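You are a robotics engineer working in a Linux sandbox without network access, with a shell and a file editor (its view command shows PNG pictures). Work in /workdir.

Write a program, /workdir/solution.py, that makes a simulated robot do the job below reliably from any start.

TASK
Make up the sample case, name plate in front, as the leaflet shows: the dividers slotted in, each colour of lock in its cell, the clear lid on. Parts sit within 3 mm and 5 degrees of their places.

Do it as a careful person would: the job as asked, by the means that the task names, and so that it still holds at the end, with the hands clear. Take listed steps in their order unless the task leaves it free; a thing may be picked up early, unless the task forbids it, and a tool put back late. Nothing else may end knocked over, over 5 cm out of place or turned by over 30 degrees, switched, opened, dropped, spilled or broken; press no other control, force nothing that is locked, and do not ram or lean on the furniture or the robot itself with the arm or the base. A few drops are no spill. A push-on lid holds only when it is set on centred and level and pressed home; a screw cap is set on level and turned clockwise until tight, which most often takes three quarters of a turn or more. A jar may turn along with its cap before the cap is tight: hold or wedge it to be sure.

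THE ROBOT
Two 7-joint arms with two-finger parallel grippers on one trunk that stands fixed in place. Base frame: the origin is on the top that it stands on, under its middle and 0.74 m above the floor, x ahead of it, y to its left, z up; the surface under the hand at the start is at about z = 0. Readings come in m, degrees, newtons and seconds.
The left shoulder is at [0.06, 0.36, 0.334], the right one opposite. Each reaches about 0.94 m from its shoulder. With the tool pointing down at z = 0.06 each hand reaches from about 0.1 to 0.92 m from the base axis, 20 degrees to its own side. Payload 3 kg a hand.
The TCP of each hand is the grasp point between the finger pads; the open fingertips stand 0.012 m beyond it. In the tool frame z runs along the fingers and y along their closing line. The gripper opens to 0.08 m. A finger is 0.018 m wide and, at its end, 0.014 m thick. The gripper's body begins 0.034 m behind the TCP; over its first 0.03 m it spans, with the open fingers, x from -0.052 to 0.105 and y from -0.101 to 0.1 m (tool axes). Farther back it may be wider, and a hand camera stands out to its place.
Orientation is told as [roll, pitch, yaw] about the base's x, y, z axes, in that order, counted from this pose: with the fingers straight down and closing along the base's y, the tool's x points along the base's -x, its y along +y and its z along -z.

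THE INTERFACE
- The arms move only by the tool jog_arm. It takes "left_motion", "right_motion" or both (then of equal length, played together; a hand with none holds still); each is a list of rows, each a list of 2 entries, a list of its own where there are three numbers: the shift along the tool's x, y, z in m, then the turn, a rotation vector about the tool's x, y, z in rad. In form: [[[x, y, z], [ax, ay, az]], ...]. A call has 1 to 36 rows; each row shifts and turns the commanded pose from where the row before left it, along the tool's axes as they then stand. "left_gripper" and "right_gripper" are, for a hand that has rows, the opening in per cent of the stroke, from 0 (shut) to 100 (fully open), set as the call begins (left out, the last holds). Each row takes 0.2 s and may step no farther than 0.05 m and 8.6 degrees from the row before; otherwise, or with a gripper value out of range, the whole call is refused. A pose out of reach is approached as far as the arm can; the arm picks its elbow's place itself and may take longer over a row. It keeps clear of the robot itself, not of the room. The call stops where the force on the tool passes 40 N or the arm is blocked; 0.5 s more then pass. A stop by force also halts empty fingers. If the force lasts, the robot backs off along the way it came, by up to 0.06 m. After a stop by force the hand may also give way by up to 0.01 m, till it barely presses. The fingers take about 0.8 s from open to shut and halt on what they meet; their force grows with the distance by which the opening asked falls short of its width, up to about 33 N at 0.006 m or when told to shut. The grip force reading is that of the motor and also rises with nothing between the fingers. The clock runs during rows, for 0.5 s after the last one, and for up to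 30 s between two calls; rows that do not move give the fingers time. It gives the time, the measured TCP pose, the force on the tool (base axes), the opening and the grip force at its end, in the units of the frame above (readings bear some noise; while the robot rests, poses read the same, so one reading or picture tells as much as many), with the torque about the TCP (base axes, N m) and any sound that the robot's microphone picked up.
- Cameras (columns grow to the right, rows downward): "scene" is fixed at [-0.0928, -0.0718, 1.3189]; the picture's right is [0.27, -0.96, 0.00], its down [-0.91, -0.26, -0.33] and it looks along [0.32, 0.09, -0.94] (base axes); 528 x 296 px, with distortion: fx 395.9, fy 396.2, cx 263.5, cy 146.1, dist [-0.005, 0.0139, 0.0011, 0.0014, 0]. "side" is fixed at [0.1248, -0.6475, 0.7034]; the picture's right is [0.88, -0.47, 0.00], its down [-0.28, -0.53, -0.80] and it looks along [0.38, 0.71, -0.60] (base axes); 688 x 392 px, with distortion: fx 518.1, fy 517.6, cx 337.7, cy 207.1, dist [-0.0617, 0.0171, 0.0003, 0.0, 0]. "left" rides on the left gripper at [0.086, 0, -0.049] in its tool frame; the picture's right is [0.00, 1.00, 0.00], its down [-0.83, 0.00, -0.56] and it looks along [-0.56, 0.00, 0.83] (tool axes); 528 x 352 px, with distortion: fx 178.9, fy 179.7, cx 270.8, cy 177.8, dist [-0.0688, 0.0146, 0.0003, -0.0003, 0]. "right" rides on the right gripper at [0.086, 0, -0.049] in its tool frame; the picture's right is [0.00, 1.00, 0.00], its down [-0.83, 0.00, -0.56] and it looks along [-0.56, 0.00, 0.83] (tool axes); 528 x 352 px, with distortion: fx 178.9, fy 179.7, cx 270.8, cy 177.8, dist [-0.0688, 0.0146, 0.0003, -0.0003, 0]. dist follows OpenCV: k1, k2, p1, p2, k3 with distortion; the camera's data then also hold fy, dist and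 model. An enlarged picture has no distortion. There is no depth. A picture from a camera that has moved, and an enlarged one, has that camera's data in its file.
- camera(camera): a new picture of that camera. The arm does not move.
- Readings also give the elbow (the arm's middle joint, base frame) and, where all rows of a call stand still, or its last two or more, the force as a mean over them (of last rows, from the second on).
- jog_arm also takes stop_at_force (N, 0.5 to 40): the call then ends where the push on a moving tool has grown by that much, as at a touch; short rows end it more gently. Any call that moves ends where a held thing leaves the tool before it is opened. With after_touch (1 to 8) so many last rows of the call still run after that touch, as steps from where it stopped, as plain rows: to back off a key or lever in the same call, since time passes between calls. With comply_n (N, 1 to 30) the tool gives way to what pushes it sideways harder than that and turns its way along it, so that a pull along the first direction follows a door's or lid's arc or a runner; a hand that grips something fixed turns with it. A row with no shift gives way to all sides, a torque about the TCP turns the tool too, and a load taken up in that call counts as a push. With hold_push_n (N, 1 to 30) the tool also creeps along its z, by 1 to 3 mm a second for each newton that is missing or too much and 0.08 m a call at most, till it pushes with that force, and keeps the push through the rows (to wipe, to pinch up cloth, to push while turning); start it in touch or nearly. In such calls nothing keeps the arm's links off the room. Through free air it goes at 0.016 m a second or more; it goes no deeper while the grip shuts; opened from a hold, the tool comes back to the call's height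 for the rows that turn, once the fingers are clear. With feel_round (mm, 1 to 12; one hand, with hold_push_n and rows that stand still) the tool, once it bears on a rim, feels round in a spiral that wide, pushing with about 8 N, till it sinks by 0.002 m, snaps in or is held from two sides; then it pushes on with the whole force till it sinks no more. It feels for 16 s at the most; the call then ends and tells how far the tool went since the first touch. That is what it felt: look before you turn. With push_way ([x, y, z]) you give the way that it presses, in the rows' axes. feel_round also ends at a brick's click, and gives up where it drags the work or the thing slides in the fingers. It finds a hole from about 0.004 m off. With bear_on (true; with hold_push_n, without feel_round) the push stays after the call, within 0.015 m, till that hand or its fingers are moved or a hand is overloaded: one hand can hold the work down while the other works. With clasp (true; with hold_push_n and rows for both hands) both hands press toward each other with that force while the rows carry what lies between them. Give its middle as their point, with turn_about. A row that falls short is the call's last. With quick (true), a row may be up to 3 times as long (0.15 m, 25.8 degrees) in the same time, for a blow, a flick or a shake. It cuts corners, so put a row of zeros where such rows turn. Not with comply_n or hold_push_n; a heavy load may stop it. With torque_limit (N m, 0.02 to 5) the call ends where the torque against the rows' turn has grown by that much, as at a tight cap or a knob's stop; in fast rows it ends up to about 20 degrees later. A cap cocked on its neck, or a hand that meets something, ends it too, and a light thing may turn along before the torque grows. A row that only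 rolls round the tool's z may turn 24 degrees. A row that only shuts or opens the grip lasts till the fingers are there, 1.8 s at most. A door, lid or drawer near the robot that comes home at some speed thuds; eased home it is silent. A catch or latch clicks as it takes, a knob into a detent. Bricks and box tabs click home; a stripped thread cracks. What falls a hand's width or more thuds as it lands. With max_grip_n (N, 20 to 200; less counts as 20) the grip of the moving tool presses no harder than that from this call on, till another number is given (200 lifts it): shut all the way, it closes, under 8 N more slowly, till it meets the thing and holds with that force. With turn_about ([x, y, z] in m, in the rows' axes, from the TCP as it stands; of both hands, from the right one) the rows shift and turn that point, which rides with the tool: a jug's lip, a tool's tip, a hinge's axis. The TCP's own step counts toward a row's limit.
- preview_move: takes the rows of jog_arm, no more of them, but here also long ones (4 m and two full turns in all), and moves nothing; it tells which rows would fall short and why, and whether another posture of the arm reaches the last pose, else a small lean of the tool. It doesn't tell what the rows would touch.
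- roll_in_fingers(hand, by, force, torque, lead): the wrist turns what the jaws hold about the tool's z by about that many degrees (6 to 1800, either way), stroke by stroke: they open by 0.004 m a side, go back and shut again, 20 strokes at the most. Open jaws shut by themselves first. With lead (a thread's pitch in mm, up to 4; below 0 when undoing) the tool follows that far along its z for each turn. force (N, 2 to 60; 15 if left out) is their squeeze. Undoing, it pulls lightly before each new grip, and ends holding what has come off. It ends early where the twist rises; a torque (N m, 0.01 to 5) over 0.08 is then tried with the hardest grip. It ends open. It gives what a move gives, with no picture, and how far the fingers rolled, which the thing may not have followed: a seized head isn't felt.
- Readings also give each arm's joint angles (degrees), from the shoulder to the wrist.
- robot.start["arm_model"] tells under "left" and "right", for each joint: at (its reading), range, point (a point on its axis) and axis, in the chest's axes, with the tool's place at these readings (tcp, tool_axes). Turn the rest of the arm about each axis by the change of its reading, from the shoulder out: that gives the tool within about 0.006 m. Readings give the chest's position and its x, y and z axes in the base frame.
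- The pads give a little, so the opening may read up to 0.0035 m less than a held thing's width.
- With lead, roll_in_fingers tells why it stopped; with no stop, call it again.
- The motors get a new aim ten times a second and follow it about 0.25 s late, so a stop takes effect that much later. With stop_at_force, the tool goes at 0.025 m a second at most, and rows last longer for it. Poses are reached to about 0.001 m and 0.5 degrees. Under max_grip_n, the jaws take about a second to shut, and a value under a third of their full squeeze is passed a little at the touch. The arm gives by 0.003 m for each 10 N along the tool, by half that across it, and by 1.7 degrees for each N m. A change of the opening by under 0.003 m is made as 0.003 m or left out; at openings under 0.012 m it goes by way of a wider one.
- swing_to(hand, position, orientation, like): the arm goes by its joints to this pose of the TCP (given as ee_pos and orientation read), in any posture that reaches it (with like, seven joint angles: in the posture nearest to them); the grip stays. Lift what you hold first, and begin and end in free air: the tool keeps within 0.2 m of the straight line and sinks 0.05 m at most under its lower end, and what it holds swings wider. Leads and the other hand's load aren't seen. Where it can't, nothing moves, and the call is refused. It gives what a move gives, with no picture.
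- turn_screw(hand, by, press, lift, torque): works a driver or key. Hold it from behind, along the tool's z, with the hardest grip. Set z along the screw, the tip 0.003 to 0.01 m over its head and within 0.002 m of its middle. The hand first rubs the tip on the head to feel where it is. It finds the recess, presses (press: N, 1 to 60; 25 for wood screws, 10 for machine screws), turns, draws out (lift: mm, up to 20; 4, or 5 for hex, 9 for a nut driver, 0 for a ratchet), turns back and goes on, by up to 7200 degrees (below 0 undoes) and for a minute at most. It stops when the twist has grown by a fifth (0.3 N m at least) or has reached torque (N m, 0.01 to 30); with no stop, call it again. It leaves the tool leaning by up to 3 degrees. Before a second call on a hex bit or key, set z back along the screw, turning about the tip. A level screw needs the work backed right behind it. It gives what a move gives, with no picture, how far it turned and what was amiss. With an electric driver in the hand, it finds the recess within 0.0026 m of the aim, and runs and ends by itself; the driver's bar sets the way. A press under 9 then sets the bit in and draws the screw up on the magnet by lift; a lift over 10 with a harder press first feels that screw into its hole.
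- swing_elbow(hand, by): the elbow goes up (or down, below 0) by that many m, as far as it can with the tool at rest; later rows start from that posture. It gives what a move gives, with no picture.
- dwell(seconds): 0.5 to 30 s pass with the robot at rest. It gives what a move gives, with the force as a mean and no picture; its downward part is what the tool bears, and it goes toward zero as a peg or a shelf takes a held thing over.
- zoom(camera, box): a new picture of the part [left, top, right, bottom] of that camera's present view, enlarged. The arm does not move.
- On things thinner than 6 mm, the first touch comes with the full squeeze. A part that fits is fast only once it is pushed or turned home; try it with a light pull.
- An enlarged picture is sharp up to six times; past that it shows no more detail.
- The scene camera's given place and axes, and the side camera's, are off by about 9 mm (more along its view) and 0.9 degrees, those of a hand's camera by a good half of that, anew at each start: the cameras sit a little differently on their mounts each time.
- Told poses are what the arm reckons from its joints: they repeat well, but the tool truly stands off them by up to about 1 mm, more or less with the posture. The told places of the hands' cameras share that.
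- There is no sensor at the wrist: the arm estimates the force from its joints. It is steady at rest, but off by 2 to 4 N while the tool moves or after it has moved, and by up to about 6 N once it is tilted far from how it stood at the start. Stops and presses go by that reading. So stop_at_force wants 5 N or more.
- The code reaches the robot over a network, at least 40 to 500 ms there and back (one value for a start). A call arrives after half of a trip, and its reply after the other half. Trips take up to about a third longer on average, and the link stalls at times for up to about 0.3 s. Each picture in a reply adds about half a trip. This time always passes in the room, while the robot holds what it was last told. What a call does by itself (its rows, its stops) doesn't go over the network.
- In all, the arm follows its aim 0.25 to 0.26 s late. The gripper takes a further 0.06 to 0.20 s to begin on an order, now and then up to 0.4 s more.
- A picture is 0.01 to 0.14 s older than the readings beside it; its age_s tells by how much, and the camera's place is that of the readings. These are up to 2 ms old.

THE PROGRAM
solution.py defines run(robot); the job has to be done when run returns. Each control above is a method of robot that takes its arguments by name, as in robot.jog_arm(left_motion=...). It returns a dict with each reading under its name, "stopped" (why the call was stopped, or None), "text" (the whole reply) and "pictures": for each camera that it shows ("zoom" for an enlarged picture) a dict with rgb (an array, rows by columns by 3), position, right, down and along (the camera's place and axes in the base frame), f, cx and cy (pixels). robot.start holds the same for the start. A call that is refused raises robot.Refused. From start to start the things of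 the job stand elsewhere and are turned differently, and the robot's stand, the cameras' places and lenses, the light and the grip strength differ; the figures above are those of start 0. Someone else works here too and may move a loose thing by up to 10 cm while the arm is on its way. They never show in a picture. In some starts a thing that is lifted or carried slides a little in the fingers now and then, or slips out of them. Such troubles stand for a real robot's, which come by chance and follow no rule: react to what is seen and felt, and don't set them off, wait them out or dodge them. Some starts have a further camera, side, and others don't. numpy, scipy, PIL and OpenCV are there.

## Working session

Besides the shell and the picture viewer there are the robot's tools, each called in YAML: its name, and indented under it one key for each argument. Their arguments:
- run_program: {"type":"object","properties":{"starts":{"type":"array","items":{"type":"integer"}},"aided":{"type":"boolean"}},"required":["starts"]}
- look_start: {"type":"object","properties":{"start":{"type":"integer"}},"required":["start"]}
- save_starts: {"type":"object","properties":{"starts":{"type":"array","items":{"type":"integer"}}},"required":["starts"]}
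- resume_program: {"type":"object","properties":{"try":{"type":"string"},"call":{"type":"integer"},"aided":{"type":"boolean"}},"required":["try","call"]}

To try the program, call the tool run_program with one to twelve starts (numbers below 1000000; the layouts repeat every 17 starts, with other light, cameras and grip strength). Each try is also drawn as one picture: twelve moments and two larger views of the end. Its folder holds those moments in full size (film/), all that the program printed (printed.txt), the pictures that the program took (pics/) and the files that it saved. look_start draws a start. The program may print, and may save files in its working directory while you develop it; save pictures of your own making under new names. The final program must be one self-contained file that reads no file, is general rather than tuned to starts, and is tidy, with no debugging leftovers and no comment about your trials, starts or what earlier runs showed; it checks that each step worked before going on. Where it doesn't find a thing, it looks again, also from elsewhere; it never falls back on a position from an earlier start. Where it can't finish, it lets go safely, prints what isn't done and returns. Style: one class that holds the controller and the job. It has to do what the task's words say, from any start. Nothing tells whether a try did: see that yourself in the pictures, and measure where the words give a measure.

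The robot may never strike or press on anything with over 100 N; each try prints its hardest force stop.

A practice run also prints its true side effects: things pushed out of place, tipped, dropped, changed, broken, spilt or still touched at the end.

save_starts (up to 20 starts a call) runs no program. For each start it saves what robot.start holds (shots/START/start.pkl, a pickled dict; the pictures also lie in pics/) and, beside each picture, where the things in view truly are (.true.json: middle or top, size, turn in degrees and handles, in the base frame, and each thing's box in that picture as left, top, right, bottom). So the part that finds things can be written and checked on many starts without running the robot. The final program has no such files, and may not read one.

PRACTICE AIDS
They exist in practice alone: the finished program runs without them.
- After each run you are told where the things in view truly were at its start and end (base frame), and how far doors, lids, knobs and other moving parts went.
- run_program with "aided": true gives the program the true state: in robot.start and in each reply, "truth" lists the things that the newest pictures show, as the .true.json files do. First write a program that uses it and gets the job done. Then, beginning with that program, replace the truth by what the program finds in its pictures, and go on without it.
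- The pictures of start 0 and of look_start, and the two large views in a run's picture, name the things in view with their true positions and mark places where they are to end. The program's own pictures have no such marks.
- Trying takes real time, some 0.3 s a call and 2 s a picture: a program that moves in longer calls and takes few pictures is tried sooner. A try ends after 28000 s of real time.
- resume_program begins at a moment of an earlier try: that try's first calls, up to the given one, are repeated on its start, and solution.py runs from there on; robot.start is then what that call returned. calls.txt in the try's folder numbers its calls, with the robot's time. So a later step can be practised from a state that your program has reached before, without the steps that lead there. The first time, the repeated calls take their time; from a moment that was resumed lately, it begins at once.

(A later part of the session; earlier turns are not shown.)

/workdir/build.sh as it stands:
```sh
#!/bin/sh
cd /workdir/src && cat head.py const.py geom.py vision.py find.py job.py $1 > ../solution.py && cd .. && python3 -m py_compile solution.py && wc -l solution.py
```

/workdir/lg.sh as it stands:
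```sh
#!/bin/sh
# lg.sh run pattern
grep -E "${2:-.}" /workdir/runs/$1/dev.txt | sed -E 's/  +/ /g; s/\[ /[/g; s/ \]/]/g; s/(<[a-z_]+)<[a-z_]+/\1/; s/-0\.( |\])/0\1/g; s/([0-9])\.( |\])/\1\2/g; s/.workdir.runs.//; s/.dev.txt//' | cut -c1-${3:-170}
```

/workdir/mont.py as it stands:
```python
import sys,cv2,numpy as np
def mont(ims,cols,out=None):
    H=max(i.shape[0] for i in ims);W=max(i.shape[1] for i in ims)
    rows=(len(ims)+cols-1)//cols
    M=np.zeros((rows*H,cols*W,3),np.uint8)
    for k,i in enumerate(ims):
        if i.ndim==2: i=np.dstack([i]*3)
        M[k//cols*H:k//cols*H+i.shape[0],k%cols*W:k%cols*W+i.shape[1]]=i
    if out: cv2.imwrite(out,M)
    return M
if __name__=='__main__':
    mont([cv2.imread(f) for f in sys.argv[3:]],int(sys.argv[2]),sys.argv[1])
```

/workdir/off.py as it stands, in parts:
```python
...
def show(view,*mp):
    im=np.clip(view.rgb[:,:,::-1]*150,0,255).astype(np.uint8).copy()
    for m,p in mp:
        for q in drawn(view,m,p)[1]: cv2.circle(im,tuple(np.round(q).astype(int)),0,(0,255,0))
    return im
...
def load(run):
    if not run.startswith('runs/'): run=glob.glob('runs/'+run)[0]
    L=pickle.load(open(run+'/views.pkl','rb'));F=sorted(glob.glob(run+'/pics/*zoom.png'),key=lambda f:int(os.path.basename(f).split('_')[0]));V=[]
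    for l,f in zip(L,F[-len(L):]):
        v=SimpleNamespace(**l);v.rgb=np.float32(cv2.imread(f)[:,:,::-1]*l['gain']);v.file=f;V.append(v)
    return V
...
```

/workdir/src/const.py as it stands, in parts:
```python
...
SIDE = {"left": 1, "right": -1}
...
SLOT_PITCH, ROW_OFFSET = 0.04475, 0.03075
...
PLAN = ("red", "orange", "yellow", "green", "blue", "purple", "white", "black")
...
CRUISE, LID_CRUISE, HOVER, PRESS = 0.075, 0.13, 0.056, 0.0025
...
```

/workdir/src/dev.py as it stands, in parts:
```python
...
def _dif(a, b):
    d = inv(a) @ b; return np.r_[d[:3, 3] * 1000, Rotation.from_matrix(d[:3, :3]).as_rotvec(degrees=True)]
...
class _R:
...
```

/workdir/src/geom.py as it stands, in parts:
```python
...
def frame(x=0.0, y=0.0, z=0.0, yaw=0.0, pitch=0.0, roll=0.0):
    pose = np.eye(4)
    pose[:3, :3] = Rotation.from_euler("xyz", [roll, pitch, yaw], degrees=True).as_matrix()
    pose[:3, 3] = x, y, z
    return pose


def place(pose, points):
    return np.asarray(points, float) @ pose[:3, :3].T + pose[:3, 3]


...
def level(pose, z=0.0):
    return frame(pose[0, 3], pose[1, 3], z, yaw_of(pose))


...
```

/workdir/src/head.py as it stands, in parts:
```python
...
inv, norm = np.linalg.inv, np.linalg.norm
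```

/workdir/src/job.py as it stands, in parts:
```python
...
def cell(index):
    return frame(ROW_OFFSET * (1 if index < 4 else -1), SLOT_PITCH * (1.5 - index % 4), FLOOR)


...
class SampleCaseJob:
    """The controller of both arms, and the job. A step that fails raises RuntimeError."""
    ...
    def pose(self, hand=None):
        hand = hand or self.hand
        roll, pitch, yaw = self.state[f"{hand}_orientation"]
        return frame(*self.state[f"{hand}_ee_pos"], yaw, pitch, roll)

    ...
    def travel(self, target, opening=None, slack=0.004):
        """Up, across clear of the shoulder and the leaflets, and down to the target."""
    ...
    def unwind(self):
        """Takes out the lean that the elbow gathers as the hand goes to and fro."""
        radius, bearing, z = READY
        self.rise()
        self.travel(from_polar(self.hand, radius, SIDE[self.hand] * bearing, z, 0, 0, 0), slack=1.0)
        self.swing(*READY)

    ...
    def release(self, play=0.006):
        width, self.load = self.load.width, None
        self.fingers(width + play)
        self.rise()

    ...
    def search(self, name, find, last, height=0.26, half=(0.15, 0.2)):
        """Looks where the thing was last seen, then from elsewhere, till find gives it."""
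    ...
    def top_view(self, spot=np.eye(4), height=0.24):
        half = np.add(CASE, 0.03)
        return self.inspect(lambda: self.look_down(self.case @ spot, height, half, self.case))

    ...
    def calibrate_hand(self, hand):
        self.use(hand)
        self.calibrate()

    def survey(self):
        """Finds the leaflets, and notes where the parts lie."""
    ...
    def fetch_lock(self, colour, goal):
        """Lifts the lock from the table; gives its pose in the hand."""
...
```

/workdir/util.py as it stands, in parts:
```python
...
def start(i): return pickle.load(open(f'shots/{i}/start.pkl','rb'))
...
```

run_program:
  starts: [78,79,80,81,82,83,84,85,86,87,88,89]
  aided: true

```text
start 78: the program ran to its end; ended at 1014 s after 505 calls; force stops 0; side effects: none; picture: runs/031_start78/film.png
truly, at the start (base frame, m): sample case middle [0.236, -0.065, 0.019], turned -103.0 degrees; long divider middle [0.375, 0.194, 0.017], turned -107.0 degrees; short divider middle [0.283, 0.223, 0.017], turned -107.0 degrees; short divider middle [0.314, 0.213, 0.017], turned -107.0 degrees; short divider middle [0.345, 0.204, 0.017], turned -107.0 degrees; red sample lock middle [0.442, -0.021, 0.009], turned -81.0 degrees; orange sample lock middle [0.386, -0.07, 0.009], turned -92.0 degrees; yellow sample lock middle [0.488, -0.177, 0.009], turned -85.0 degrees; green sample lock middle [0.301, 0.102, 0.009], turned -103.0 degrees; blue sample lock middle [0.381, -0.191, 0.009], turned -101.0 degrees; purple sample lock middle [0.451, -0.119, 0.009], turned -96.0 degrees; white sample lock middle [0.371, 0.012, 0.009], turned -82.0 degrees; black sample lock middle [0.446, 0.089, 0.009], turned -85.0 degrees; clear case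 lid middle [0.122, 0.178, 0.012], turned -114.0 degrees; lock leaflet middle [0.589, -0.42, 0.133], turned -90.0 degrees; sample leaflet middle [0.591, 0.069, 0.133], turned -89.0 degrees
truly, at the end (base frame, m): sample case middle [0.232, -0.061, 0.019], turned -99.0 degrees; long divider middle [0.232, -0.061, 0.018], turned -99.0 degrees; short divider middle [0.24, -0.016, 0.018], turned 171.0 degrees; short divider middle [0.232, -0.061, 0.018], turned 171.0 degrees; short divider middle [0.225, -0.105, 0.018], turned -9.0 degrees; red sample lock middle [0.274, 0.0, 0.015], turned -101.0 degrees; orange sample lock middle [0.267, -0.045, 0.015], turned -100.0 degrees; yellow sample lock middle [0.259, -0.089, 0.015], turned -101.0 degrees; green sample lock middle [0.251, -0.133, 0.015], turned -99.0 degrees; blue sample lock middle [0.213, 0.011, 0.015], turned -99.0 degrees; purple sample lock middle [0.205, -0.035, 0.015], turned -99.0 degrees; white sample lock middle [0.198, -0.077, 0.015], turned -99.0 degrees; black sample lock middle [0.19, -0.121, 0.015], turned -99.0 degrees; clear case lid middle [0.231, -0.061, 0.042], turned -99.0 degrees; large plunger middle [0.44, -0.511, 0.023], turned -90.0 degrees; large spring middle [0.38, -0.467, 0.021], turned -90.0 degrees
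slot in divider 3: the divider is not where it was
put the lid on: the right hand does not get there
The case is made up.
13 worst mm 2.3 deg 2 tilt 0

start 79: the program ran to its end; ended at 930 s after 432 calls; force stops 0; side effects: none; picture: runs/031_start79/film.png
truly, at the start (base frame, m): sample case middle [0.283, -0.036, 0.019], turned -89.0 degrees; long divider middle [0.457, 0.275, 0.017], turned -113.0 degrees; short divider middle [0.369, 0.312, 0.017], turned -113.0 degrees; short divider middle [0.398, 0.3, 0.017], turned -113.0 degrees; short divider middle [0.428, 0.287, 0.017], turned -113.0 degrees; red sample lock middle [0.501, 0.03, 0.009], turned -89.0 degrees; orange sample lock middle [0.401, -0.019, 0.009], turned -94.0 degrees; yellow sample lock middle [0.503, -0.091, 0.009], turned -87.0 degrees; green sample lock middle [0.432, 0.124, 0.009], turned -69.0 degrees; blue sample lock middle [0.413, -0.118, 0.009], turned 144.0 degrees; purple sample lock middle [0.498, -0.149, 0.009], turned -92.0 degrees; white sample lock middle [0.432, 0.059, 0.009], turned -107.0 degrees; black sample lock middle [0.503, 0.095, 0.009], turned -96.0 degrees; clear case lid middle [0.225, 0.221, 0.012], turned -95.0 degrees; lock leaflet middle [0.639, -0.37, 0.133], turned -90.0 degrees; sample leaflet middle [0.639, 0.11, 0.133], turned -90.0 degrees
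truly, at the end (base frame, m): sample case middle [0.284, -0.036, 0.019], turned -89.0 degrees; long divider middle [0.284, -0.036, 0.018], turned -89.0 degrees; short divider middle [0.284, 0.009, 0.018], turned -179.0 degrees; short divider middle [0.284, -0.036, 0.018], turned -179.0 degrees; short divider middle [0.284, -0.081, 0.018], turned -179.0 degrees; red sample lock middle [0.314, 0.031, 0.015], turned -89.0 degrees; orange sample lock middle [0.315, -0.013, 0.015], turned -89.0 degrees; yellow sample lock middle [0.314, -0.058, 0.015], turned -89.0 degrees; green sample lock middle [0.315, -0.103, 0.015], turned -88.0 degrees; blue sample lock middle [0.253, 0.032, 0.015], turned -89.0 degrees; purple sample lock middle [0.253, -0.013, 0.015], turned -89.0 degrees; white sample lock middle [0.255, -0.059, 0.015], turned -89.0 degrees; black sample lock middle [0.254, -0.104, 0.015], turned -89.0 degrees; clear case lid middle [0.285, -0.037, 0.042], turned -89.0 degrees; large plunger middle [0.49, -0.461, 0.023], turned -90.0 degrees; orange cloth middle [0.269, 0.595, 0.018], its own corners [[0.174, 0.629, 0.001], [0.233, 0.503, 0.002], [0.39, 0.522, 0.001], [0.318, 0.684, 0.001]], 35% lying open
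lay in the blue lock: the lock is not where it was
The case is made up.
13 worst mm 1.6 deg 1 tilt 0

start 80: the program ran to its end; ended at 1068 s after 500 calls; force stops 0; side effects: none; picture: runs/031_start80/film.png
truly, at the start (base frame, m): sample case middle [0.268, -0.05, 0.019], turned -79.0 degrees; long divider middle [0.492, 0.188, 0.017], turned -89.0 degrees; short divider middle [0.396, 0.185, 0.017], turned -89.0 degrees; short divider middle [0.428, 0.186, 0.017], turned -89.0 degrees; short divider middle [0.46, 0.187, 0.017], turned -89.0 degrees; red sample lock middle [0.504, -0.02, 0.009], turned -86.0 degrees; orange sample lock middle [0.367, -0.204, 0.009], turned -99.0 degrees; yellow sample lock middle [0.428, -0.074, 0.009], turned -74.0 degrees; green sample lock middle [0.397, 0.087, 0.009], turned -102.0 degrees; blue sample lock middle [0.446, -0.148, 0.009], turned -107.0 degrees; purple sample lock middle [0.502, -0.073, 0.009], turned -92.0 degrees; white sample lock middle [0.429, 0.012, 0.009], turned -93.0 degrees; black sample lock middle [0.502, 0.066, 0.009], turned -90.0 degrees; clear case lid middle [0.284, 0.227, 0.012], turned -81.0 degrees; sample leaflet middle [0.642, 0.071, 0.133], turned -90.0 degrees; lock leaflet middle [0.639, -0.42, 0.133], turned -90.0 degrees
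truly, at the end (base frame, m): sample case middle [0.269, -0.051, 0.019], turned -79.0 degrees; long divider middle [0.269, -0.051, 0.018], turned -79.0 degrees; short divider middle [0.261, -0.007, 0.018], turned -169.0 degrees; short divider middle [0.269, -0.051, 0.018], turned -169.0 degrees; short divider middle [0.278, -0.095, 0.018], turned -169.0 degrees; red sample lock middle [0.286, 0.021, 0.015], turned -80.0 degrees; orange sample lock middle [0.295, -0.023, 0.015], turned -79.0 degrees; yellow sample lock middle [0.304, -0.066, 0.015], turned -79.0 degrees; green sample lock middle [0.313, -0.111, 0.015], turned -80.0 degrees; blue sample lock middle [0.225, 0.009, 0.015], turned -79.0 degrees; purple sample lock middle [0.234, -0.035, 0.015], turned -80.0 degrees; white sample lock middle [0.244, -0.078, 0.015], turned -79.0 degrees; black sample lock middle [0.252, -0.122, 0.015], turned -77.0 degrees; clear case lid middle [0.27, -0.051, 0.042], turned -79.0 degrees; large spring middle [0.43, -0.467, 0.021], turned -90.0 degrees; large plunger middle [0.49, -0.511, 0.023], turned -90.0 degrees
slot in divider 4: it slipped out of the fingers
The case is made up.
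13 worst mm 1.5 deg 2 tilt 0

start 81: the program ran to its end; ended at 1015 s after 496 calls; force stops 0; side effects: none; picture: runs/031_start81/film.png
truly, at the start (base frame, m): sample case middle [0.271, 0.014, 0.019], turned -105.0 degrees; long divider middle [0.492, 0.288, 0.017], turned -89.0 degrees; short divider middle [0.396, 0.287, 0.017], turned -89.0 degrees; short divider middle [0.428, 0.287, 0.017], turned -89.0 degrees; short divider middle [0.46, 0.288, 0.017], turned -89.0 degrees; red sample lock middle [0.503, 0.083, 0.009], turned -84.0 degrees; orange sample lock middle [0.427, 0.017, 0.009], turned -98.0 degrees; yellow sample lock middle [0.415, -0.1, 0.009], turned -121.0 degrees; green sample lock middle [0.435, 0.156, 0.009], turned 93.0 degrees; blue sample lock middle [0.461, -0.04, 0.009], turned -84.0 degrees; purple sample lock middle [0.496, 0.024, 0.009], turned -89.0 degrees; white sample lock middle [0.436, 0.107, 0.009], turned -87.0 degrees; black sample lock middle [0.502, 0.138, 0.009], turned -98.0 degrees; clear case lid middle [0.239, 0.315, 0.012], turned -52.0 degrees; lock leaflet middle [0.639, -0.32, 0.133], turned -90.0 degrees; sample leaflet middle [0.639, 0.16, 0.133], turned -90.0 degrees
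truly, at the end (base frame, m): sample case middle [0.271, 0.014, 0.019], turned -105.0 degrees; long divider middle [0.272, 0.014, 0.018], turned -105.0 degrees; short divider middle [0.283, 0.057, 0.018], turned 165.0 degrees; short divider middle [0.271, 0.014, 0.018], turned 165.0 degrees; short divider middle [0.26, -0.029, 0.018], turned 165.0 degrees; red sample lock middle [0.318, 0.071, 0.015], turned -105.0 degrees; orange sample lock middle [0.306, 0.028, 0.015], turned -105.0 degrees; yellow sample lock middle [0.296, -0.015, 0.015], turned -105.0 degrees; green sample lock middle [0.285, -0.058, 0.015], turned -104.0 degrees; blue sample lock middle [0.259, 0.087, 0.015], turned -105.0 degrees; purple sample lock middle [0.248, 0.045, 0.015], turned -105.0 degrees; white sample lock middle [0.236, 0.0, 0.015], turned -104.0 degrees; black sample lock middle [0.224, -0.043, 0.015], turned -105.0 degrees; clear case lid middle [0.272, 0.013, 0.042], turned -105.0 degrees; return spring middle [0.46, -0.625, 0.023], turned -90.0 degrees; return spring middle [0.46, -0.69, 0.023], turned -90.0 degrees
The case is made up.
13 worst mm 1.6 deg 1 tilt 0

start 82: the program ran to its end; ended at 909 s after 432 calls; force stops 0; side effects: none; picture: runs/031_start82/film.png
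truly, at the start (base frame, m): sample case middle [0.251, 0.063, 0.019], turned -95.0 degrees; long divider middle [0.492, 0.324, 0.017], turned -103.0 degrees; short divider middle [0.398, 0.345, 0.017], turned -103.0 degrees; short divider middle [0.429, 0.338, 0.017], turned -103.0 degrees; short divider middle [0.46, 0.331, 0.017], turned -103.0 degrees; red sample lock middle [0.502, 0.078, 0.009], turned -90.0 degrees; orange sample lock middle [0.316, -0.086, 0.009], turned -87.0 degrees; yellow sample lock middle [0.416, 0.019, 0.009], turned -75.0 degrees; green sample lock middle [0.425, 0.142, 0.009], turned -104.0 degrees; blue sample lock middle [0.418, -0.114, 0.009], turned -71.0 degrees; purple sample lock middle [0.498, -0.044, 0.009], turned -92.0 degrees; white sample lock middle [0.421, 0.077, 0.009], turned -85.0 degrees; black sample lock middle [0.414, 0.22, 0.009], turned -118.0 degrees; clear case lid middle [0.274, 0.334, 0.012], turned 103.0 degrees; lock leaflet middle [0.639, -0.32, 0.133], turned -90.0 degrees; large plunger middle [0.49, -0.273, 0.023], turned -90.0 degrees
truly, at the end (base frame, m): sample case middle [0.251, 0.063, 0.019], turned -95.0 degrees; long divider middle [0.251, 0.063, 0.018], turned -95.0 degrees; short divider middle [0.255, 0.108, 0.018], turned 175.0 degrees; short divider middle [0.251, 0.063, 0.018], turned 175.0 degrees; short divider middle [0.247, 0.018, 0.018], turned 175.0 degrees; red sample lock middle [0.287, 0.127, 0.015], turned -94.0 degrees; orange sample lock middle [0.284, 0.082, 0.015], turned -95.0 degrees; yellow sample lock middle [0.28, 0.037, 0.015], turned -95.0 degrees; green sample lock middle [0.275, -0.007, 0.015], turned -95.0 degrees; blue sample lock middle [0.226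, 0.132, 0.015], turned -96.0 degrees; purple sample lock middle [0.222, 0.087, 0.015], turned -95.0 degrees; white sample lock middle [0.218, 0.043, 0.015], turned -95.0 degrees; black sample lock middle [0.215, -0.001, 0.015], turned -96.0 degrees; clear case lid middle [0.252, 0.062, 0.042], turned 85.0 degrees; return spring middle [0.46, -0.625, 0.023], turned -90.0 degrees; return spring middle [0.46, -0.69, 0.023], turned -90.0 degrees
The case is made up.
13 worst mm 1.3 deg 1 tilt 0

start 83: the program ran to its end; ended at 819 s after 403 calls; force stops 0; side effects: none; picture: runs/031_start83/film.png
truly, at the start (base frame, m): sample case middle [0.295, 0.008, 0.019], turned -88.0 degrees; long divider middle [0.497, 0.321, 0.017], turned -87.0 degrees; short divider middle [0.401, 0.316, 0.017], turned -87.0 degrees; short divider middle [0.433, 0.318, 0.017], turned -87.0 degrees; short divider middle [0.465, 0.32, 0.017], turned -87.0 degrees; red sample lock middle [0.5, 0.081, 0.009], turned -86.0 degrees; orange sample lock middle [0.425, 0.018, 0.009], turned -84.0 degrees; yellow sample lock middle [0.503, -0.041, 0.009], turned -87.0 degrees; green sample lock middle [0.403, 0.191, 0.009], turned -85.0 degrees; blue sample lock middle [0.424, -0.061, 0.009], turned 32.0 degrees; purple sample lock middle [0.495, 0.009, 0.009], turned -103.0 degrees; white sample lock middle [0.428, 0.1, 0.009], turned -73.0 degrees; black sample lock middle [0.498, 0.186, 0.009], turned -97.0 degrees; clear case lid middle [0.268, 0.303, 0.012], turned -112.0 degrees; lock leaflet middle [0.639, -0.32, 0.133], turned -90.0 degrees; sample leaflet middle [0.639, 0.16, 0.133], turned -90.0 degrees
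truly, at the end (base frame, m): sample case middle [0.296, 0.009, 0.019], turned -88.0 degrees; long divider middle [0.296, 0.009, 0.018], turned -88.0 degrees; short divider middle [0.295, 0.053, 0.018], turned -178.0 degrees; short divider middle [0.297, 0.009, 0.018], turned -178.0 degrees; short divider middle [0.298, -0.036, 0.018], turned -179.0 degrees; red sample lock middle [0.325, 0.078, 0.015], turned -89.0 degrees; orange sample lock middle [0.325, 0.033, 0.015], turned -88.0 degrees; yellow sample lock middle [0.327, -0.012, 0.015], turned -89.0 degrees; green sample lock middle [0.328, -0.056, 0.015], turned -88.0 degrees; blue sample lock middle [0.263, 0.075, 0.015], turned -89.0 degrees; purple sample lock middle [0.264, 0.03, 0.015], turned -89.0 degrees; white sample lock middle [0.267, -0.014, 0.015], turned -89.0 degrees; black sample lock middle [0.266, -0.058, 0.015], turned -89.0 degrees; clear case lid middle [0.297, 0.009, 0.042], turned -88.0 degrees; return spring middle [0.46, -0.625, 0.023], turned -90.0 degrees; return spring middle [0.46, -0.69, 0.023], turned -90.0 degrees
The case is made up.
13 worst mm 2.4 deg 1 tilt 0

start 84: the program ran to its end; ended at 1079 s after 446 calls; force stops 0; side effects: none; picture: runs/031_start84/film.png
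truly, at the start (base frame, m): sample case middle [0.277, -0.08, 0.019], turned -84.0 degrees; long divider middle [0.465, 0.238, 0.017], turned -97.0 degrees; short divider middle [0.37, 0.25, 0.017], turned -97.0 degrees; short divider middle [0.402, 0.246, 0.017], turned -97.0 degrees; short divider middle [0.433, 0.242, 0.017], turned -97.0 degrees; red sample lock middle [0.503, -0.017, 0.009], turned -84.0 degrees; orange sample lock middle [0.433, -0.077, 0.009], turned -92.0 degrees; yellow sample lock middle [0.486, -0.215, 0.009], turned -119.0 degrees; green sample lock middle [0.382, 0.093, 0.009], turned -76.0 degrees; blue sample lock middle [0.397, -0.165, 0.009], turned -175.0 degrees; purple sample lock middle [0.47, -0.148, 0.009], turned -118.0 degrees; white sample lock middle [0.424, 0.009, 0.009], turned -101.0 degrees; black sample lock middle [0.47, 0.093, 0.009], turned -78.0 degrees; clear case lid middle [0.243, 0.193, 0.012], turned -74.0 degrees; lock leaflet middle [0.639, -0.42, 0.133], turned -90.0 degrees; sample leaflet middle [0.639, 0.06, 0.133], turned -90.0 degrees
truly, at the end (base frame, m): sample case middle [0.277, -0.08, 0.019], turned -84.0 degrees; long divider middle [0.277, -0.08, 0.018], turned -84.0 degrees; short divider middle [0.272, -0.035, 0.018], turned -174.0 degrees; short divider middle [0.277, -0.08, 0.018], turned -174.0 degrees; short divider middle [0.282, -0.125, 0.018], turned -174.0 degrees; red sample lock middle [0.301, -0.01, 0.015], turned -84.0 degrees; orange sample lock middle [0.306, -0.054, 0.015], turned -84.0 degrees; yellow sample lock middle [0.311, -0.098, 0.015], turned -84.0 degrees; green sample lock middle [0.315, -0.144, 0.015], turned -84.0 degrees; blue sample lock middle [0.239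, -0.017, 0.015], turned -83.0 degrees; purple sample lock middle [0.245, -0.061, 0.015], turned -83.0 degrees; white sample lock middle [0.249, -0.106, 0.015], turned -84.0 degrees; black sample lock middle [0.254, -0.149, 0.015], turned -84.0 degrees; clear case lid middle [0.278, -0.08, 0.042], turned -84.0 degrees; large spring middle [0.43, -0.467, 0.021], turned -90.0 degrees; large plunger middle [0.49, -0.511, 0.023], turned -90.0 degrees
The case is made up.
13 worst mm 1.1 deg 1 tilt 0

start 85: the program ran to its end; ended at 976 s after 473 calls; force stops 0; side effects: none; picture: runs/031_start85/film.png
truly, at the start (base frame, m): sample case middle [0.29, -0.077, 0.019], turned -104.0 degrees; long divider middle [0.488, 0.178, 0.017], turned -76.0 degrees; short divider middle [0.395, 0.155, 0.017], turned -76.0 degrees; short divider middle [0.426, 0.163, 0.017], turned -76.0 degrees; short divider middle [0.457, 0.17, 0.017], turned -76.0 degrees; red sample lock middle [0.5, -0.02, 0.009], turned -81.0 degrees; orange sample lock middle [0.426, -0.084, 0.009], turned -99.0 degrees; yellow sample lock middle [0.495, -0.176, 0.009], turned 24.0 degrees; green sample lock middle [0.427, 0.046, 0.009], turned 40.0 degrees; blue sample lock middle [0.426, -0.189, 0.009], turned -102.0 degrees; purple sample lock middle [0.5, -0.105, 0.009], turned -86.0 degrees; white sample lock middle [0.425, -0.017, 0.009], turned -81.0 degrees; black sample lock middle [0.495, 0.055, 0.009], turned -94.0 degrees; clear case lid middle [0.274, 0.222, 0.012], turned -75.0 degrees; sample leaflet middle [0.639, 0.06, 0.133], turned -90.0 degrees; lock leaflet middle [0.639, -0.42, 0.133], turned -90.0 degrees
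truly, at the end (base frame, m): sample case middle [0.291, -0.077, 0.019], turned -104.0 degrees; long divider middle [0.292, -0.077, 0.018], turned -104.0 degrees; short divider middle [0.303, -0.034, 0.018], turned 166.0 degrees; short divider middle [0.292, -0.077, 0.018], turned 166.0 degrees; short divider middle [0.281, -0.12, 0.018], turned 166.0 degrees; red sample lock middle [0.338, -0.02, 0.015], turned -104.0 degrees; orange sample lock middle [0.327, -0.063, 0.015], turned -103.0 degrees; yellow sample lock middle [0.316, -0.106, 0.015], turned -104.0 degrees; green sample lock middle [0.306, -0.149, 0.015], turned -104.0 degrees; blue sample lock middle [0.278, -0.005, 0.015], turned -104.0 degrees; purple sample lock middle [0.267, -0.048, 0.015], turned -104.0 degrees; white sample lock middle [0.256, -0.09, 0.015], turned -104.0 degrees; black sample lock middle [0.246, -0.135, 0.015], turned -104.0 degrees; clear case lid middle [0.292, -0.077, 0.042], turned -104.0 degrees; large spring middle [0.43, -0.467, 0.021], turned -90.0 degrees; large plunger middle [0.49, -0.511, 0.023], turned -90.0 degrees
The case is made up.
13 worst mm 1.4 deg 1 tilt 0

start 86: the program ran to its end; ended at 1038 s after 439 calls; force stops 0; side effects: none; picture: runs/031_start86/film.png
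truly, at the start (base frame, m): sample case middle [0.264, -0.045, 0.019], turned -75.0 degrees; long divider middle [0.494, 0.172, 0.017], turned -100.0 degrees; short divider middle [0.399, 0.188, 0.017], turned -100.0 degrees; short divider middle [0.43, 0.183, 0.017], turned -100.0 degrees; short divider middle [0.462, 0.178, 0.017], turned -100.0 degrees; red sample lock middle [0.497, -0.031, 0.009], turned -85.0 degrees; orange sample lock middle [0.425, -0.079, 0.009], turned -95.0 degrees; yellow sample lock middle [0.467, -0.198, 0.009], turned -68.0 degrees; green sample lock middle [0.422, 0.081, 0.009], turned -87.0 degrees; blue sample lock middle [0.353, -0.206, 0.009], turned -69.0 degrees; purple sample lock middle [0.5, -0.127, 0.009], turned -127.0 degrees; white sample lock middle [0.399, -0.016, 0.009], turned -84.0 degrees; black sample lock middle [0.504, 0.037, 0.009], turned -117.0 degrees; clear case lid middle [0.233, 0.192, 0.012], turned -104.0 degrees; lock leaflet middle [0.639, -0.42, 0.133], turned -90.0 degrees; sample leaflet middle [0.649, 0.046, 0.133], turned -90.0 degrees
truly, at the end (base frame, m): sample case middle [0.264, -0.045, 0.019], turned -75.0 degrees; long divider middle [0.265, -0.045, 0.018], turned -75.0 degrees; short divider middle [0.253, -0.001, 0.018], turned -165.0 degrees; short divider middle [0.265, -0.044, 0.018], turned -165.0 degrees; short divider middle [0.276, -0.088, 0.018], turned -165.0 degrees; red sample lock middle [0.278, 0.028, 0.015], turned -76.0 degrees; orange sample lock middle [0.289, -0.015, 0.015], turned -76.0 degrees; yellow sample lock middle [0.3, -0.059, 0.015], turned -76.0 degrees; green sample lock middle [0.311, -0.102, 0.015], turned -76.0 degrees; blue sample lock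 middle [0.218, 0.013, 0.015], turned -75.0 degrees; purple sample lock middle [0.23, -0.03, 0.015], turned -75.0 degrees; white sample lock middle [0.24, -0.074, 0.015], turned -75.0 degrees; black sample lock middle [0.252, -0.117, 0.015], turned -76.0 degrees; clear case lid middle [0.266, -0.044, 0.042], turned -75.0 degrees; large spring middle [0.43, -0.467, 0.021], turned -90.0 degrees; large plunger middle [0.49, -0.511, 0.023], turned -90.0 degrees
lay in the green lock: the lock is not where it was
The case is made up.
13 worst mm 1.8 deg 1 tilt 0

start 87: the program ran to its end; ended at 852 s after 411 calls; force stops 0; side effects: none; picture: runs/031_start87/film.png
truly, at the start (base frame, m): sample case middle [0.273, -0.037, 0.019], turned -85.0 degrees; long divider middle [0.474, 0.185, 0.017], turned -107.0 degrees; short divider middle [0.382, 0.213, 0.017], turned -107.0 degrees; short divider middle [0.413, 0.204, 0.017], turned -107.0 degrees; short divider middle [0.443, 0.195, 0.017], turned -107.0 degrees; red sample lock middle [0.496, -0.006, 0.009], turned 97.0 degrees; orange sample lock middle [0.344, -0.192, 0.009], turned -128.0 degrees; yellow sample lock middle [0.494, -0.136, 0.009], turned -95.0 degrees; green sample lock middle [0.402, 0.042, 0.009], turned -84.0 degrees; blue sample lock middle [0.43, -0.079, 0.009], turned -61.0 degrees; purple sample lock middle [0.418, -0.17, 0.009], turned -58.0 degrees; white sample lock middle [0.409, -0.017, 0.009], turned -92.0 degrees; black sample lock middle [0.489, 0.064, 0.009], turned -93.0 degrees; clear case lid middle [0.223, 0.205, 0.012], turned -94.0 degrees; lock leaflet middle [0.639, -0.42, 0.133], turned -90.0 degrees; large plunger middle [0.49, -0.373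, 0.023], turned -90.0 degrees
truly, at the end (base frame, m): sample case middle [0.273, -0.038, 0.019], turned -85.0 degrees; long divider middle [0.274, -0.037, 0.018], turned -85.0 degrees; short divider middle [0.27, 0.007, 0.018], turned -175.0 degrees; short divider middle [0.274, -0.037, 0.018], turned -175.0 degrees; short divider middle [0.277, -0.082, 0.018], turned -176.0 degrees; red sample lock middle [0.298, 0.032, 0.015], turned -85.0 degrees; orange sample lock middle [0.302, -0.013, 0.015], turned -86.0 degrees; yellow sample lock middle [0.306, -0.057, 0.015], turned -85.0 degrees; green sample lock middle [0.309, -0.101, 0.015], turned -86.0 degrees; blue sample lock middle [0.237, 0.027, 0.015], turned -86.0 degrees; purple sample lock middle [0.241, -0.017, 0.015], turned -85.0 degrees; white sample lock middle [0.245, -0.062, 0.015], turned -85.0 degrees; black sample lock middle [0.249, -0.107, 0.015], turned -86.0 degrees; clear case lid middle [0.275, -0.037, 0.042], turned -85.0 degrees; large spring middle [0.43, -0.467, 0.021], turned -90.0 degrees; large plunger middle [0.49, -0.511, 0.023], turned -90.0 degrees
The case is made up.
13 worst mm 1.8 deg 1 tilt 0

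start 88: the program ran to its end; ended at 927 s after 423 calls; force stops 0; side effects: none; picture: runs/031_start88/film.png
truly, at the start (base frame, m): sample case middle [0.27, -0.037, 0.019], turned -84.0 degrees; long divider middle [0.49, 0.22, 0.017], turned -91.0 degrees; short divider middle [0.394, 0.222, 0.017], turned -91.0 degrees; short divider middle [0.426, 0.221, 0.017], turned -91.0 degrees; short divider middle [0.458, 0.22, 0.017], turned -91.0 degrees; red sample lock middle [0.493, -0.023, 0.009], turned -93.0 degrees; orange sample lock middle [0.405, -0.075, 0.009], turned -97.0 degrees; yellow sample lock middle [0.489, -0.19, 0.009], turned 21.0 degrees; green sample lock middle [0.407, 0.05, 0.009], turned -63.0 degrees; blue sample lock middle [0.385, -0.183, 0.009], turned -51.0 degrees; purple sample lock middle [0.493, -0.116, 0.009], turned -75.0 degrees; white sample lock middle [0.412, -0.014, 0.009], turned -77.0 degrees; black sample lock middle [0.485, 0.061, 0.009], turned -69.0 degrees; clear case lid middle [0.287, 0.189, 0.012], turned -86.0 degrees; sample leaflet middle [0.641, 0.076, 0.133], turned -90.0 degrees; large spring middle [0.43, -0.283, 0.021], turned -90.0 degrees
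truly, at the end (base frame, m): sample case middle [0.27, -0.037, 0.019], turned -84.0 degrees; long divider middle [0.271, -0.037, 0.018], turned -84.0 degrees; short divider middle [0.266, 0.008, 0.018], turned -174.0 degrees; short divider middle [0.27, -0.037, 0.018], turned -174.0 degrees; short divider middle [0.275, -0.082, 0.018], turned -174.0 degrees; red sample lock middle [0.294, 0.033, 0.015], turned -85.0 degrees; orange sample lock middle [0.298, -0.011, 0.015], turned -84.0 degrees; yellow sample lock middle [0.303, -0.057, 0.015], turned -85.0 degrees; green sample lock middle [0.307, -0.1, 0.015], turned -84.0 degrees; blue sample lock middle [0.232, 0.027, 0.015], turned -85.0 degrees; purple sample lock middle [0.238, -0.017, 0.015], turned -84.0 degrees; white sample lock middle [0.241, -0.062, 0.015], turned -85.0 degrees; black sample lock middle [0.246, -0.107, 0.015], turned -84.0 degrees; clear case lid middle [0.27, -0.037, 0.042], turned -84.0 degrees; large spring middle [0.43, -0.467, 0.021], turned -90.0 degrees; large plunger middle [0.49, -0.511, 0.023], turned -90.0 degrees
The case is made up.
13 worst mm 1.3 deg 1 tilt 0

start 89: the program ran to its end; ended at 1143 s after 552 calls; force stops 0; side effects: none; picture: runs/031_start89/film.png
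truly, at the start (base frame, m): sample case middle [0.222, -0.012, 0.019], turned 103.0 degrees; long divider middle [0.446, 0.246, 0.017], turned -96.0 degrees; short divider middle [0.35, 0.256, 0.017], turned -96.0 degrees; short divider middle [0.382, 0.253, 0.017], turned -96.0 degrees; short divider middle [0.414, 0.249, 0.017], turned -96.0 degrees; red sample lock middle [0.445, 0.024, 0.009], turned -99.0 degrees; orange sample lock middle [0.379, -0.025, 0.009], turned -92.0 degrees; yellow sample lock middle [0.373, -0.163, 0.009], turned -88.0 degrees; green sample lock middle [0.383, 0.138, 0.009], turned -110.0 degrees; blue sample lock middle [0.274, -0.162, 0.009], turned -64.0 degrees; purple sample lock middle [0.384, -0.074, 0.009], turned -97.0 degrees; white sample lock middle [0.355, 0.065, 0.009], turned -104.0 degrees; black sample lock middle [0.45, 0.107, 0.009], turned -84.0 degrees; clear case lid middle [0.24, 0.259, 0.012], turned -93.0 degrees; large spring middle [0.38, -0.233, 0.021], turned -90.0 degrees; large spring middle [0.38, -0.279, 0.021], turned -90.0 degrees
truly, at the end (base frame, m): sample case middle [0.221, -0.011, 0.019], turned -90.0 degrees; long divider middle [0.222, -0.011, 0.018], turned -90.0 degrees; short divider middle [0.222, 0.033, 0.018], turned 180.0 degrees; short divider middle [0.222, -0.012, 0.018], turned 180.0 degrees; short divider middle [0.221, -0.056, 0.018], turned 180.0 degrees; red sample lock middle [0.253, 0.055, 0.015], turned -91.0 degrees; orange sample lock middle [0.252, 0.011, 0.015], turned -91.0 degrees; yellow sample lock middle [0.252, -0.034, 0.015], turned -90.0 degrees; green sample lock middle [0.253, -0.078, 0.015], turned -90.0 degrees; blue sample lock middle [0.191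, 0.055, 0.015], turned -91.0 degrees; purple sample lock middle [0.19, 0.011, 0.015], turned -90.0 degrees; white sample lock middle [0.19, -0.034, 0.015], turned -90.0 degrees; black sample lock middle [0.19, -0.079, 0.015], turned -90.0 degrees; clear case lid middle [0.222, -0.011, 0.042], turned -90.0 degrees; large plunger middle [0.44, -0.461, 0.023], turned -90.0 degrees; return spring middle [0.41, -0.675, 0.023], turned -90.0 degrees
The case is made up.
13 worst mm 1.4 deg 1 tilt 0
```

```bash
cd /workdir; cat > t17.py <<'EOF'
import glob,re,sys,numpy as np,collections
D=collections.defaultdict(list)
for f in sorted(sum([glob.glob(f'runs/{r}_start*/dev.txt') for r in sys.argv[1:]],[])):
    m=re.search(r'END (.*)',open(f).read())
    if not m: continue
    for n,d,a,t,x,y in eval(m.group(1)):
        if float(d)<10: D[n].append((float(x),float(y),float(d)))
        if 1.9<float(d)<10: print(f[5:17],n,d,a,x,y)
for n,v in D.items(): v=np.array(v); print(n,len(v),v.mean(0).round(2),v.std(0).round(2),v[:,2].max())
EOF
python3 t17.py 025 028 031; ./lg.sh 031_start83 'cell \[|mount|refit_case<inspect' 120 | tail -20;  ./lg.sh 031_start78 'cell \[' 120 | tail -8; ./lg.sh 031_start80 '.' 170 | grep -B4 -A6 "held thing"
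```

```text
025_start55/ red 2.0 1 -1.4 1.4
025_start55/ blu 2.0 0 -1.9 0.3
028_start70/ gre 2.0 1 -2.0 0.3
031_start78/ bla 2.3 0 -1.8 1.3
031_start83/ bla 2.4 1 -2.1 1.2
lon 35 [-0.03 -0.01  0.56] [0.5  0.33 0.18] 1.1
sho 105 [0.06 0.05 0.64] [0.46 0.53 0.29] 1.5
red 35 [-0.05 -0.06  0.73] [0.68 0.48 0.43] 2.0
ora 35 [-0.08 -0.02  0.75] [0.61 0.58 0.37] 1.6
yel 35 [-0.17  0.19  0.9 ] [0.62 0.74 0.39] 1.8
gre 35 [-0.1  -0.03  1.  ] [0.89 0.64 0.45] 2.0
blu 35 [-0.19  0.14  0.96] [0.78 0.63 0.39] 2.0
pur 35 [-0.04  0.17  0.92] [0.74 0.7  0.45] 1.7
whi 35 [-0.16  0.15  0.92] [0.69 0.66 0.32] 1.5
bla 34 [-0.3   0.13  0.98] [0.86 0.67 0.57] 2.4
cle 34 [0.27 0.01 1.03] [0.68 0.66 0.34] 1.8
[86 t747] cell [-1 0.8 0.2] 0.97 ora err [0.8 0.9 0] -0.5 tilt 0
[87 t750] fit refit_case<inspect le case [-0.5 0.1 -0.6 0 0 0] 0.91 err [0.7 0.1 -0.5] -0.7 tilt 0
[88 t750] colour_in_cell [-9.8 0.8]
[88 t750] cell [-0.2 0.5 -0.8] 0.95 yel err [0.8 -0.1 0] -0.5 tilt 0
[89 t753] fit refit_case<inspect le case [-0.5 0.4 -0.7 0 0 0] 0.86 err [1 0.3 -0.7] -0.7 tilt 0
[90 t753] colour_in_cell [-12 1.8]
[90 t753] cell [-0.3 1.3 0.2] 0.95 gre err [0.9 0.2 0] -0.6 tilt 0
[91 t756] fit refit_case<inspect le case [-0.1 -0.3 -0.8 0 0 0] 0.87 err [0.4 -0.1 0.6] -0.7 tilt 0
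[92 t756] colour_in_cell [-10.7 0.5]
[92 t756] cell [-0.9 0.1 -0.8] 0.93 blu err [0.2 0.4 0] -0.5 tilt 0
[93 t759] fit refit_case<inspect le case [-0.1 0 -0.6 0 0 0] 0.92 err [0.5 -0.1 0.5] -0.7 tilt 0
[94 t759] colour_in_cell [-11.8 0.6]
[94 t759] cell [-0.2 0.4 -0.3] 0.94 pur err [1 1 0] -0.0 tilt 0
[95 t761] fit refit_case<inspect le case [-0.1 0.1 -0.8 0 0 0] 0.91 err [0.9 -0.3 -0.2] -0.7 tilt 0
[96 t761] colour_in_cell [-8.9 1]
[96 t761] cell [0.7 0.6 -0.2] 0.97 whi err [1.3 0.2 0] 0.1 tilt 0
[97 t764] fit refit_case<inspect le case [-0.1 0.4 -0.8 0 0 0] 0.93 err [0.9 -0.2 -0.5] -0.7 tilt 0
[98 t764] colour_in_cell [-10.1 1.8]
[98 t764] cell [-1 1 -0.5] 0.81 bla err [0.7 -0.1 0] -0.2 tilt 0
[103 t811] fit refit_case<inspect le case [-0.2 0 -0.7 0 0 0] 0.83 err [0.9 -0.2 0.1] -0.7 tilt 0
[117 t912] colour_in_cell [-9.9 0.8]
[117 t912] cell [-0.3 0.7 0.4] 0.91 blu err [0.9 -0.3 0] -0.0 tilt 0
[119 t914] colour_in_cell [-11.9 -0.7]
[119 t914] cell [-0.3 -0.9 0.5] 0.88 pur err [0.7 0.2 0] 0.1 tilt 0
[121 t917] colour_in_cell [-9.8 0.9]
[121 t917] cell [0.1 1 0.1] 0.97 whi err [0.4 0.4 0] -0.3 tilt 0
[123 t924] colour_in_cell [-10.3 0.8]
[123 t924] cell [-0.8 0.6 0.8] 0.89 bla err [0.1 0.9 0] 0.3 tilt 0
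[27 t311] find_rack [420.6 186.3 0] 1.00
[28 t320] fit take_divider<fetch_divider divider [0.4 0.6 0 0 0 -0.2] 0.79 err [-0.2 -0.3 0] -0.6 tilt 0
[28 t324] feel grasp<take_divider -0.6 [-0.3 0.2 -0.6 0 -0.2 0.2] [-2.6, -0.7, -0.6]
[28 t326] grasp right [-0.3 0.2 -0.5 0 -0.2 0.2] 0.0022 [40.3, 49.1, 17.5, 94.9, -21.0, 39.1, -22.0]
[28 t326] STOP follow<move stopped in row 6 (right hand): the held thing left the tool; the commanded pose is now the measured one [0.4357, 0.2003, 0.0743] [-3.1, -1.1, -
[28 t330] TROUBLE it slipped out of the fingers right 
[29 t338] find_rack [420.6 186.3 0] 1.00
[30 t347] fit take_divider<fetch_divider divider [0.8 0.6 0 0 0 -0.1] 0.71 err [-0.2 0.8 0] 0.2 tilt 0
[30 t351] feel grasp<take_divider -0.0 [-0.3 -0.2 0 0 -0.1 0.3] [-0.9, -1.0, -0.6]
[30 t353] grasp right [-0.3 -0.1 0 0 -0.1 -0.2] 0.0022 [39.3, 49.3, 18.8, 94.7, -22.5, 39.6, -20.6]
[31 t359] fit refit_case<hover_at_case le case [-0.1 0.1 -0.3 0 0 0] 0.82 err [1.3 0.1 0.1] -0.4 tilt 0
```

```bash
cd /workdir && ./lg.sh 031_start88 'STEP slot in divider 4|STEP lay in the (red|green)'; awk '$2>300 && $2<345 && $4!="jog_arm"' runs/031_start88/calls.txt; cat > src/exp.py <<'EOF'

def run(robot):
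    j = SampleCaseJob(_R(robot)); _J.append(j)
    if 'left' not in robot.start.get('pictures', {}): j.robot.start = dict(robot.start, pictures={h: robot.camera(camera=h)['pictures'][h] for h in SIDE})
    j.state.update(robot.dwell(seconds=.5)); j.aim = {h: j.pose(h) for h in SIDE}
    j.calibrate_hand('left'); j.calibrate_hand('right'); j.survey()
    rng = np.random.default_rng(_SEED)
    for i, c in enumerate(PLAN):
        j.unwind()
        held = j.fetch_lock(c, cell(i))
        at = frame(rng.uniform(.005, .06) * (1 if i < 4 else -1), SLOT_PITCH * (i % 4 - 1.5) + rng.uniform(-.022, .022), 0, rng.uniform(-25, 25))
        j.travel(j.case @ level(at @ inv(held), CRUISE)); j.release(.03)
        j.top_view()
        t = [t for t in j.robot.truth if t['name'] == c + ' sample lock'][0]
        print(c, round(j.state['clock']), _dif(frame(), at)[[0, 1, 5]], place(inv(j.case), t['centre']) * 1000, t['tilt'], t['foot_top_z'])
_SEED = 1
EOF
./build.sh "dev.py exp.py"
```

```text
[31 t315] STEP slot in divider 4 True
[37 t369] STEP lay in the red lock True
[56 t543] STEP lay in the green lock True
109 300.2 s zoom
112 307.5 s dwell
116 315.4 s zoom
118 319.8 s swing_to
120 328.3 s zoom
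123 339.1 s zoom
1579 solution.py
```

resume_program:
  try: "031_start88"
  call: 116
  aided: true

```text
start 88: the program ran to its end; ended at 787 s after 168 calls; force stops 0; side effects: none; picture: runs/032_start88/film.png
truly, at the start (base frame, m): sample case middle [0.27, -0.037, 0.019], turned -84.0 degrees; long divider middle [0.49, 0.22, 0.017], turned -91.0 degrees; short divider middle [0.394, 0.222, 0.017], turned -91.0 degrees; short divider middle [0.426, 0.221, 0.017], turned -91.0 degrees; short divider middle [0.458, 0.22, 0.017], turned -91.0 degrees; red sample lock middle [0.493, -0.023, 0.009], turned -93.0 degrees; orange sample lock middle [0.405, -0.075, 0.009], turned -97.0 degrees; yellow sample lock middle [0.489, -0.19, 0.009], turned 21.0 degrees; green sample lock middle [0.407, 0.05, 0.009], turned -63.0 degrees; blue sample lock middle [0.385, -0.183, 0.009], turned -51.0 degrees; purple sample lock middle [0.493, -0.116, 0.009], turned -75.0 degrees; white sample lock middle [0.412, -0.014, 0.009], turned -77.0 degrees; black sample lock middle [0.485, 0.061, 0.009], turned -69.0 degrees; clear case lid middle [0.287, 0.189, 0.012], turned -86.0 degrees; sample leaflet middle [0.641, 0.076, 0.133], turned -90.0 degrees; large spring middle [0.43, -0.283, 0.021], turned -90.0 degrees
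truly, at the end (base frame, m): sample case middle [0.27, -0.037, 0.019], turned -84.0 degrees; long divider middle [0.27, -0.037, 0.018], turned -84.0 degrees; short divider middle [0.266, 0.008, 0.018], turned -174.0 degrees; short divider middle [0.27, -0.036, 0.018], turned -174.0 degrees; short divider middle [0.275, -0.081, 0.018], turned -174.0 degrees; red sample lock middle [0.307, -0.102, 0.02], turned 157.0 degrees; orange sample lock middle [0.3, -0.055, 0.015], turned -73.0 degrees; yellow sample lock middle [0.291, -0.011, 0.029], turned -77.0 degrees; green sample lock middle [0.277, 0.033, 0.028], turned -84.0 degrees; blue sample lock middle [0.25, -0.111, 0.018], turned 108.0 degrees; purple sample lock middle [0.24, -0.054, 0.02], turned -97.0 degrees; white sample lock middle [0.248, -0.007, 0.027], turned 166.0 degrees; black sample lock middle [0.248, 0.023, 0.03], turned -81.0 degrees; clear case lid middle [0.287, 0.189, 0.012], turned -86.0 degrees; large housing middle [0.275, -0.27, 0.018], turned -76.0 degrees; large spring middle [0.43, -0.283, 0.021], turned -90.0 degrees
red 475 [ 33.2 -47.3 -17.8] [ 29.3 -68.4  20. ] 90 [0.004, 0.036]
orange 507 [ 57.2 -30.7  -3.8] [ 26.9 -21.   15. ] 180 [0.006, 0.024]
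yellow 586 [50.5 18.4  2.5] [22.  23.8 29. ] 90 [0.006, 0.053]
green 620 [ 6.5 78.3  1.9] [12.4 68.8 28. ] 56 [0.004, 0.052]
blue 654 [-23.1 -54.4  -9.8] [-28.6 -72.1  18. ] 150 [0.003, 0.034]
purple 700 [-29.9 -38.5  -4.8] [-31.7 -15.5  20. ] 64 [0.002, 0.039]
white 734 [-16.2  11.9  12.5] [-20.3  32.9  27. ] 108 [0.0, 0.054]
black 787 [-20.4  66.5  24. ] [-16.7  61.5  30. ] 65 [0.005, 0.055]
```

```bash
cd /workdir && python3 - <<'EOF'
from off import *
V=load('032_start88');I=[i for i,v in enumerate(V) if 'top_view' in v.tag]
mont([show(V[i]) for i in (I[1],I[3],I[5],I[7])],2,'v/a.png')
EOF
```

```text
(no output)
```

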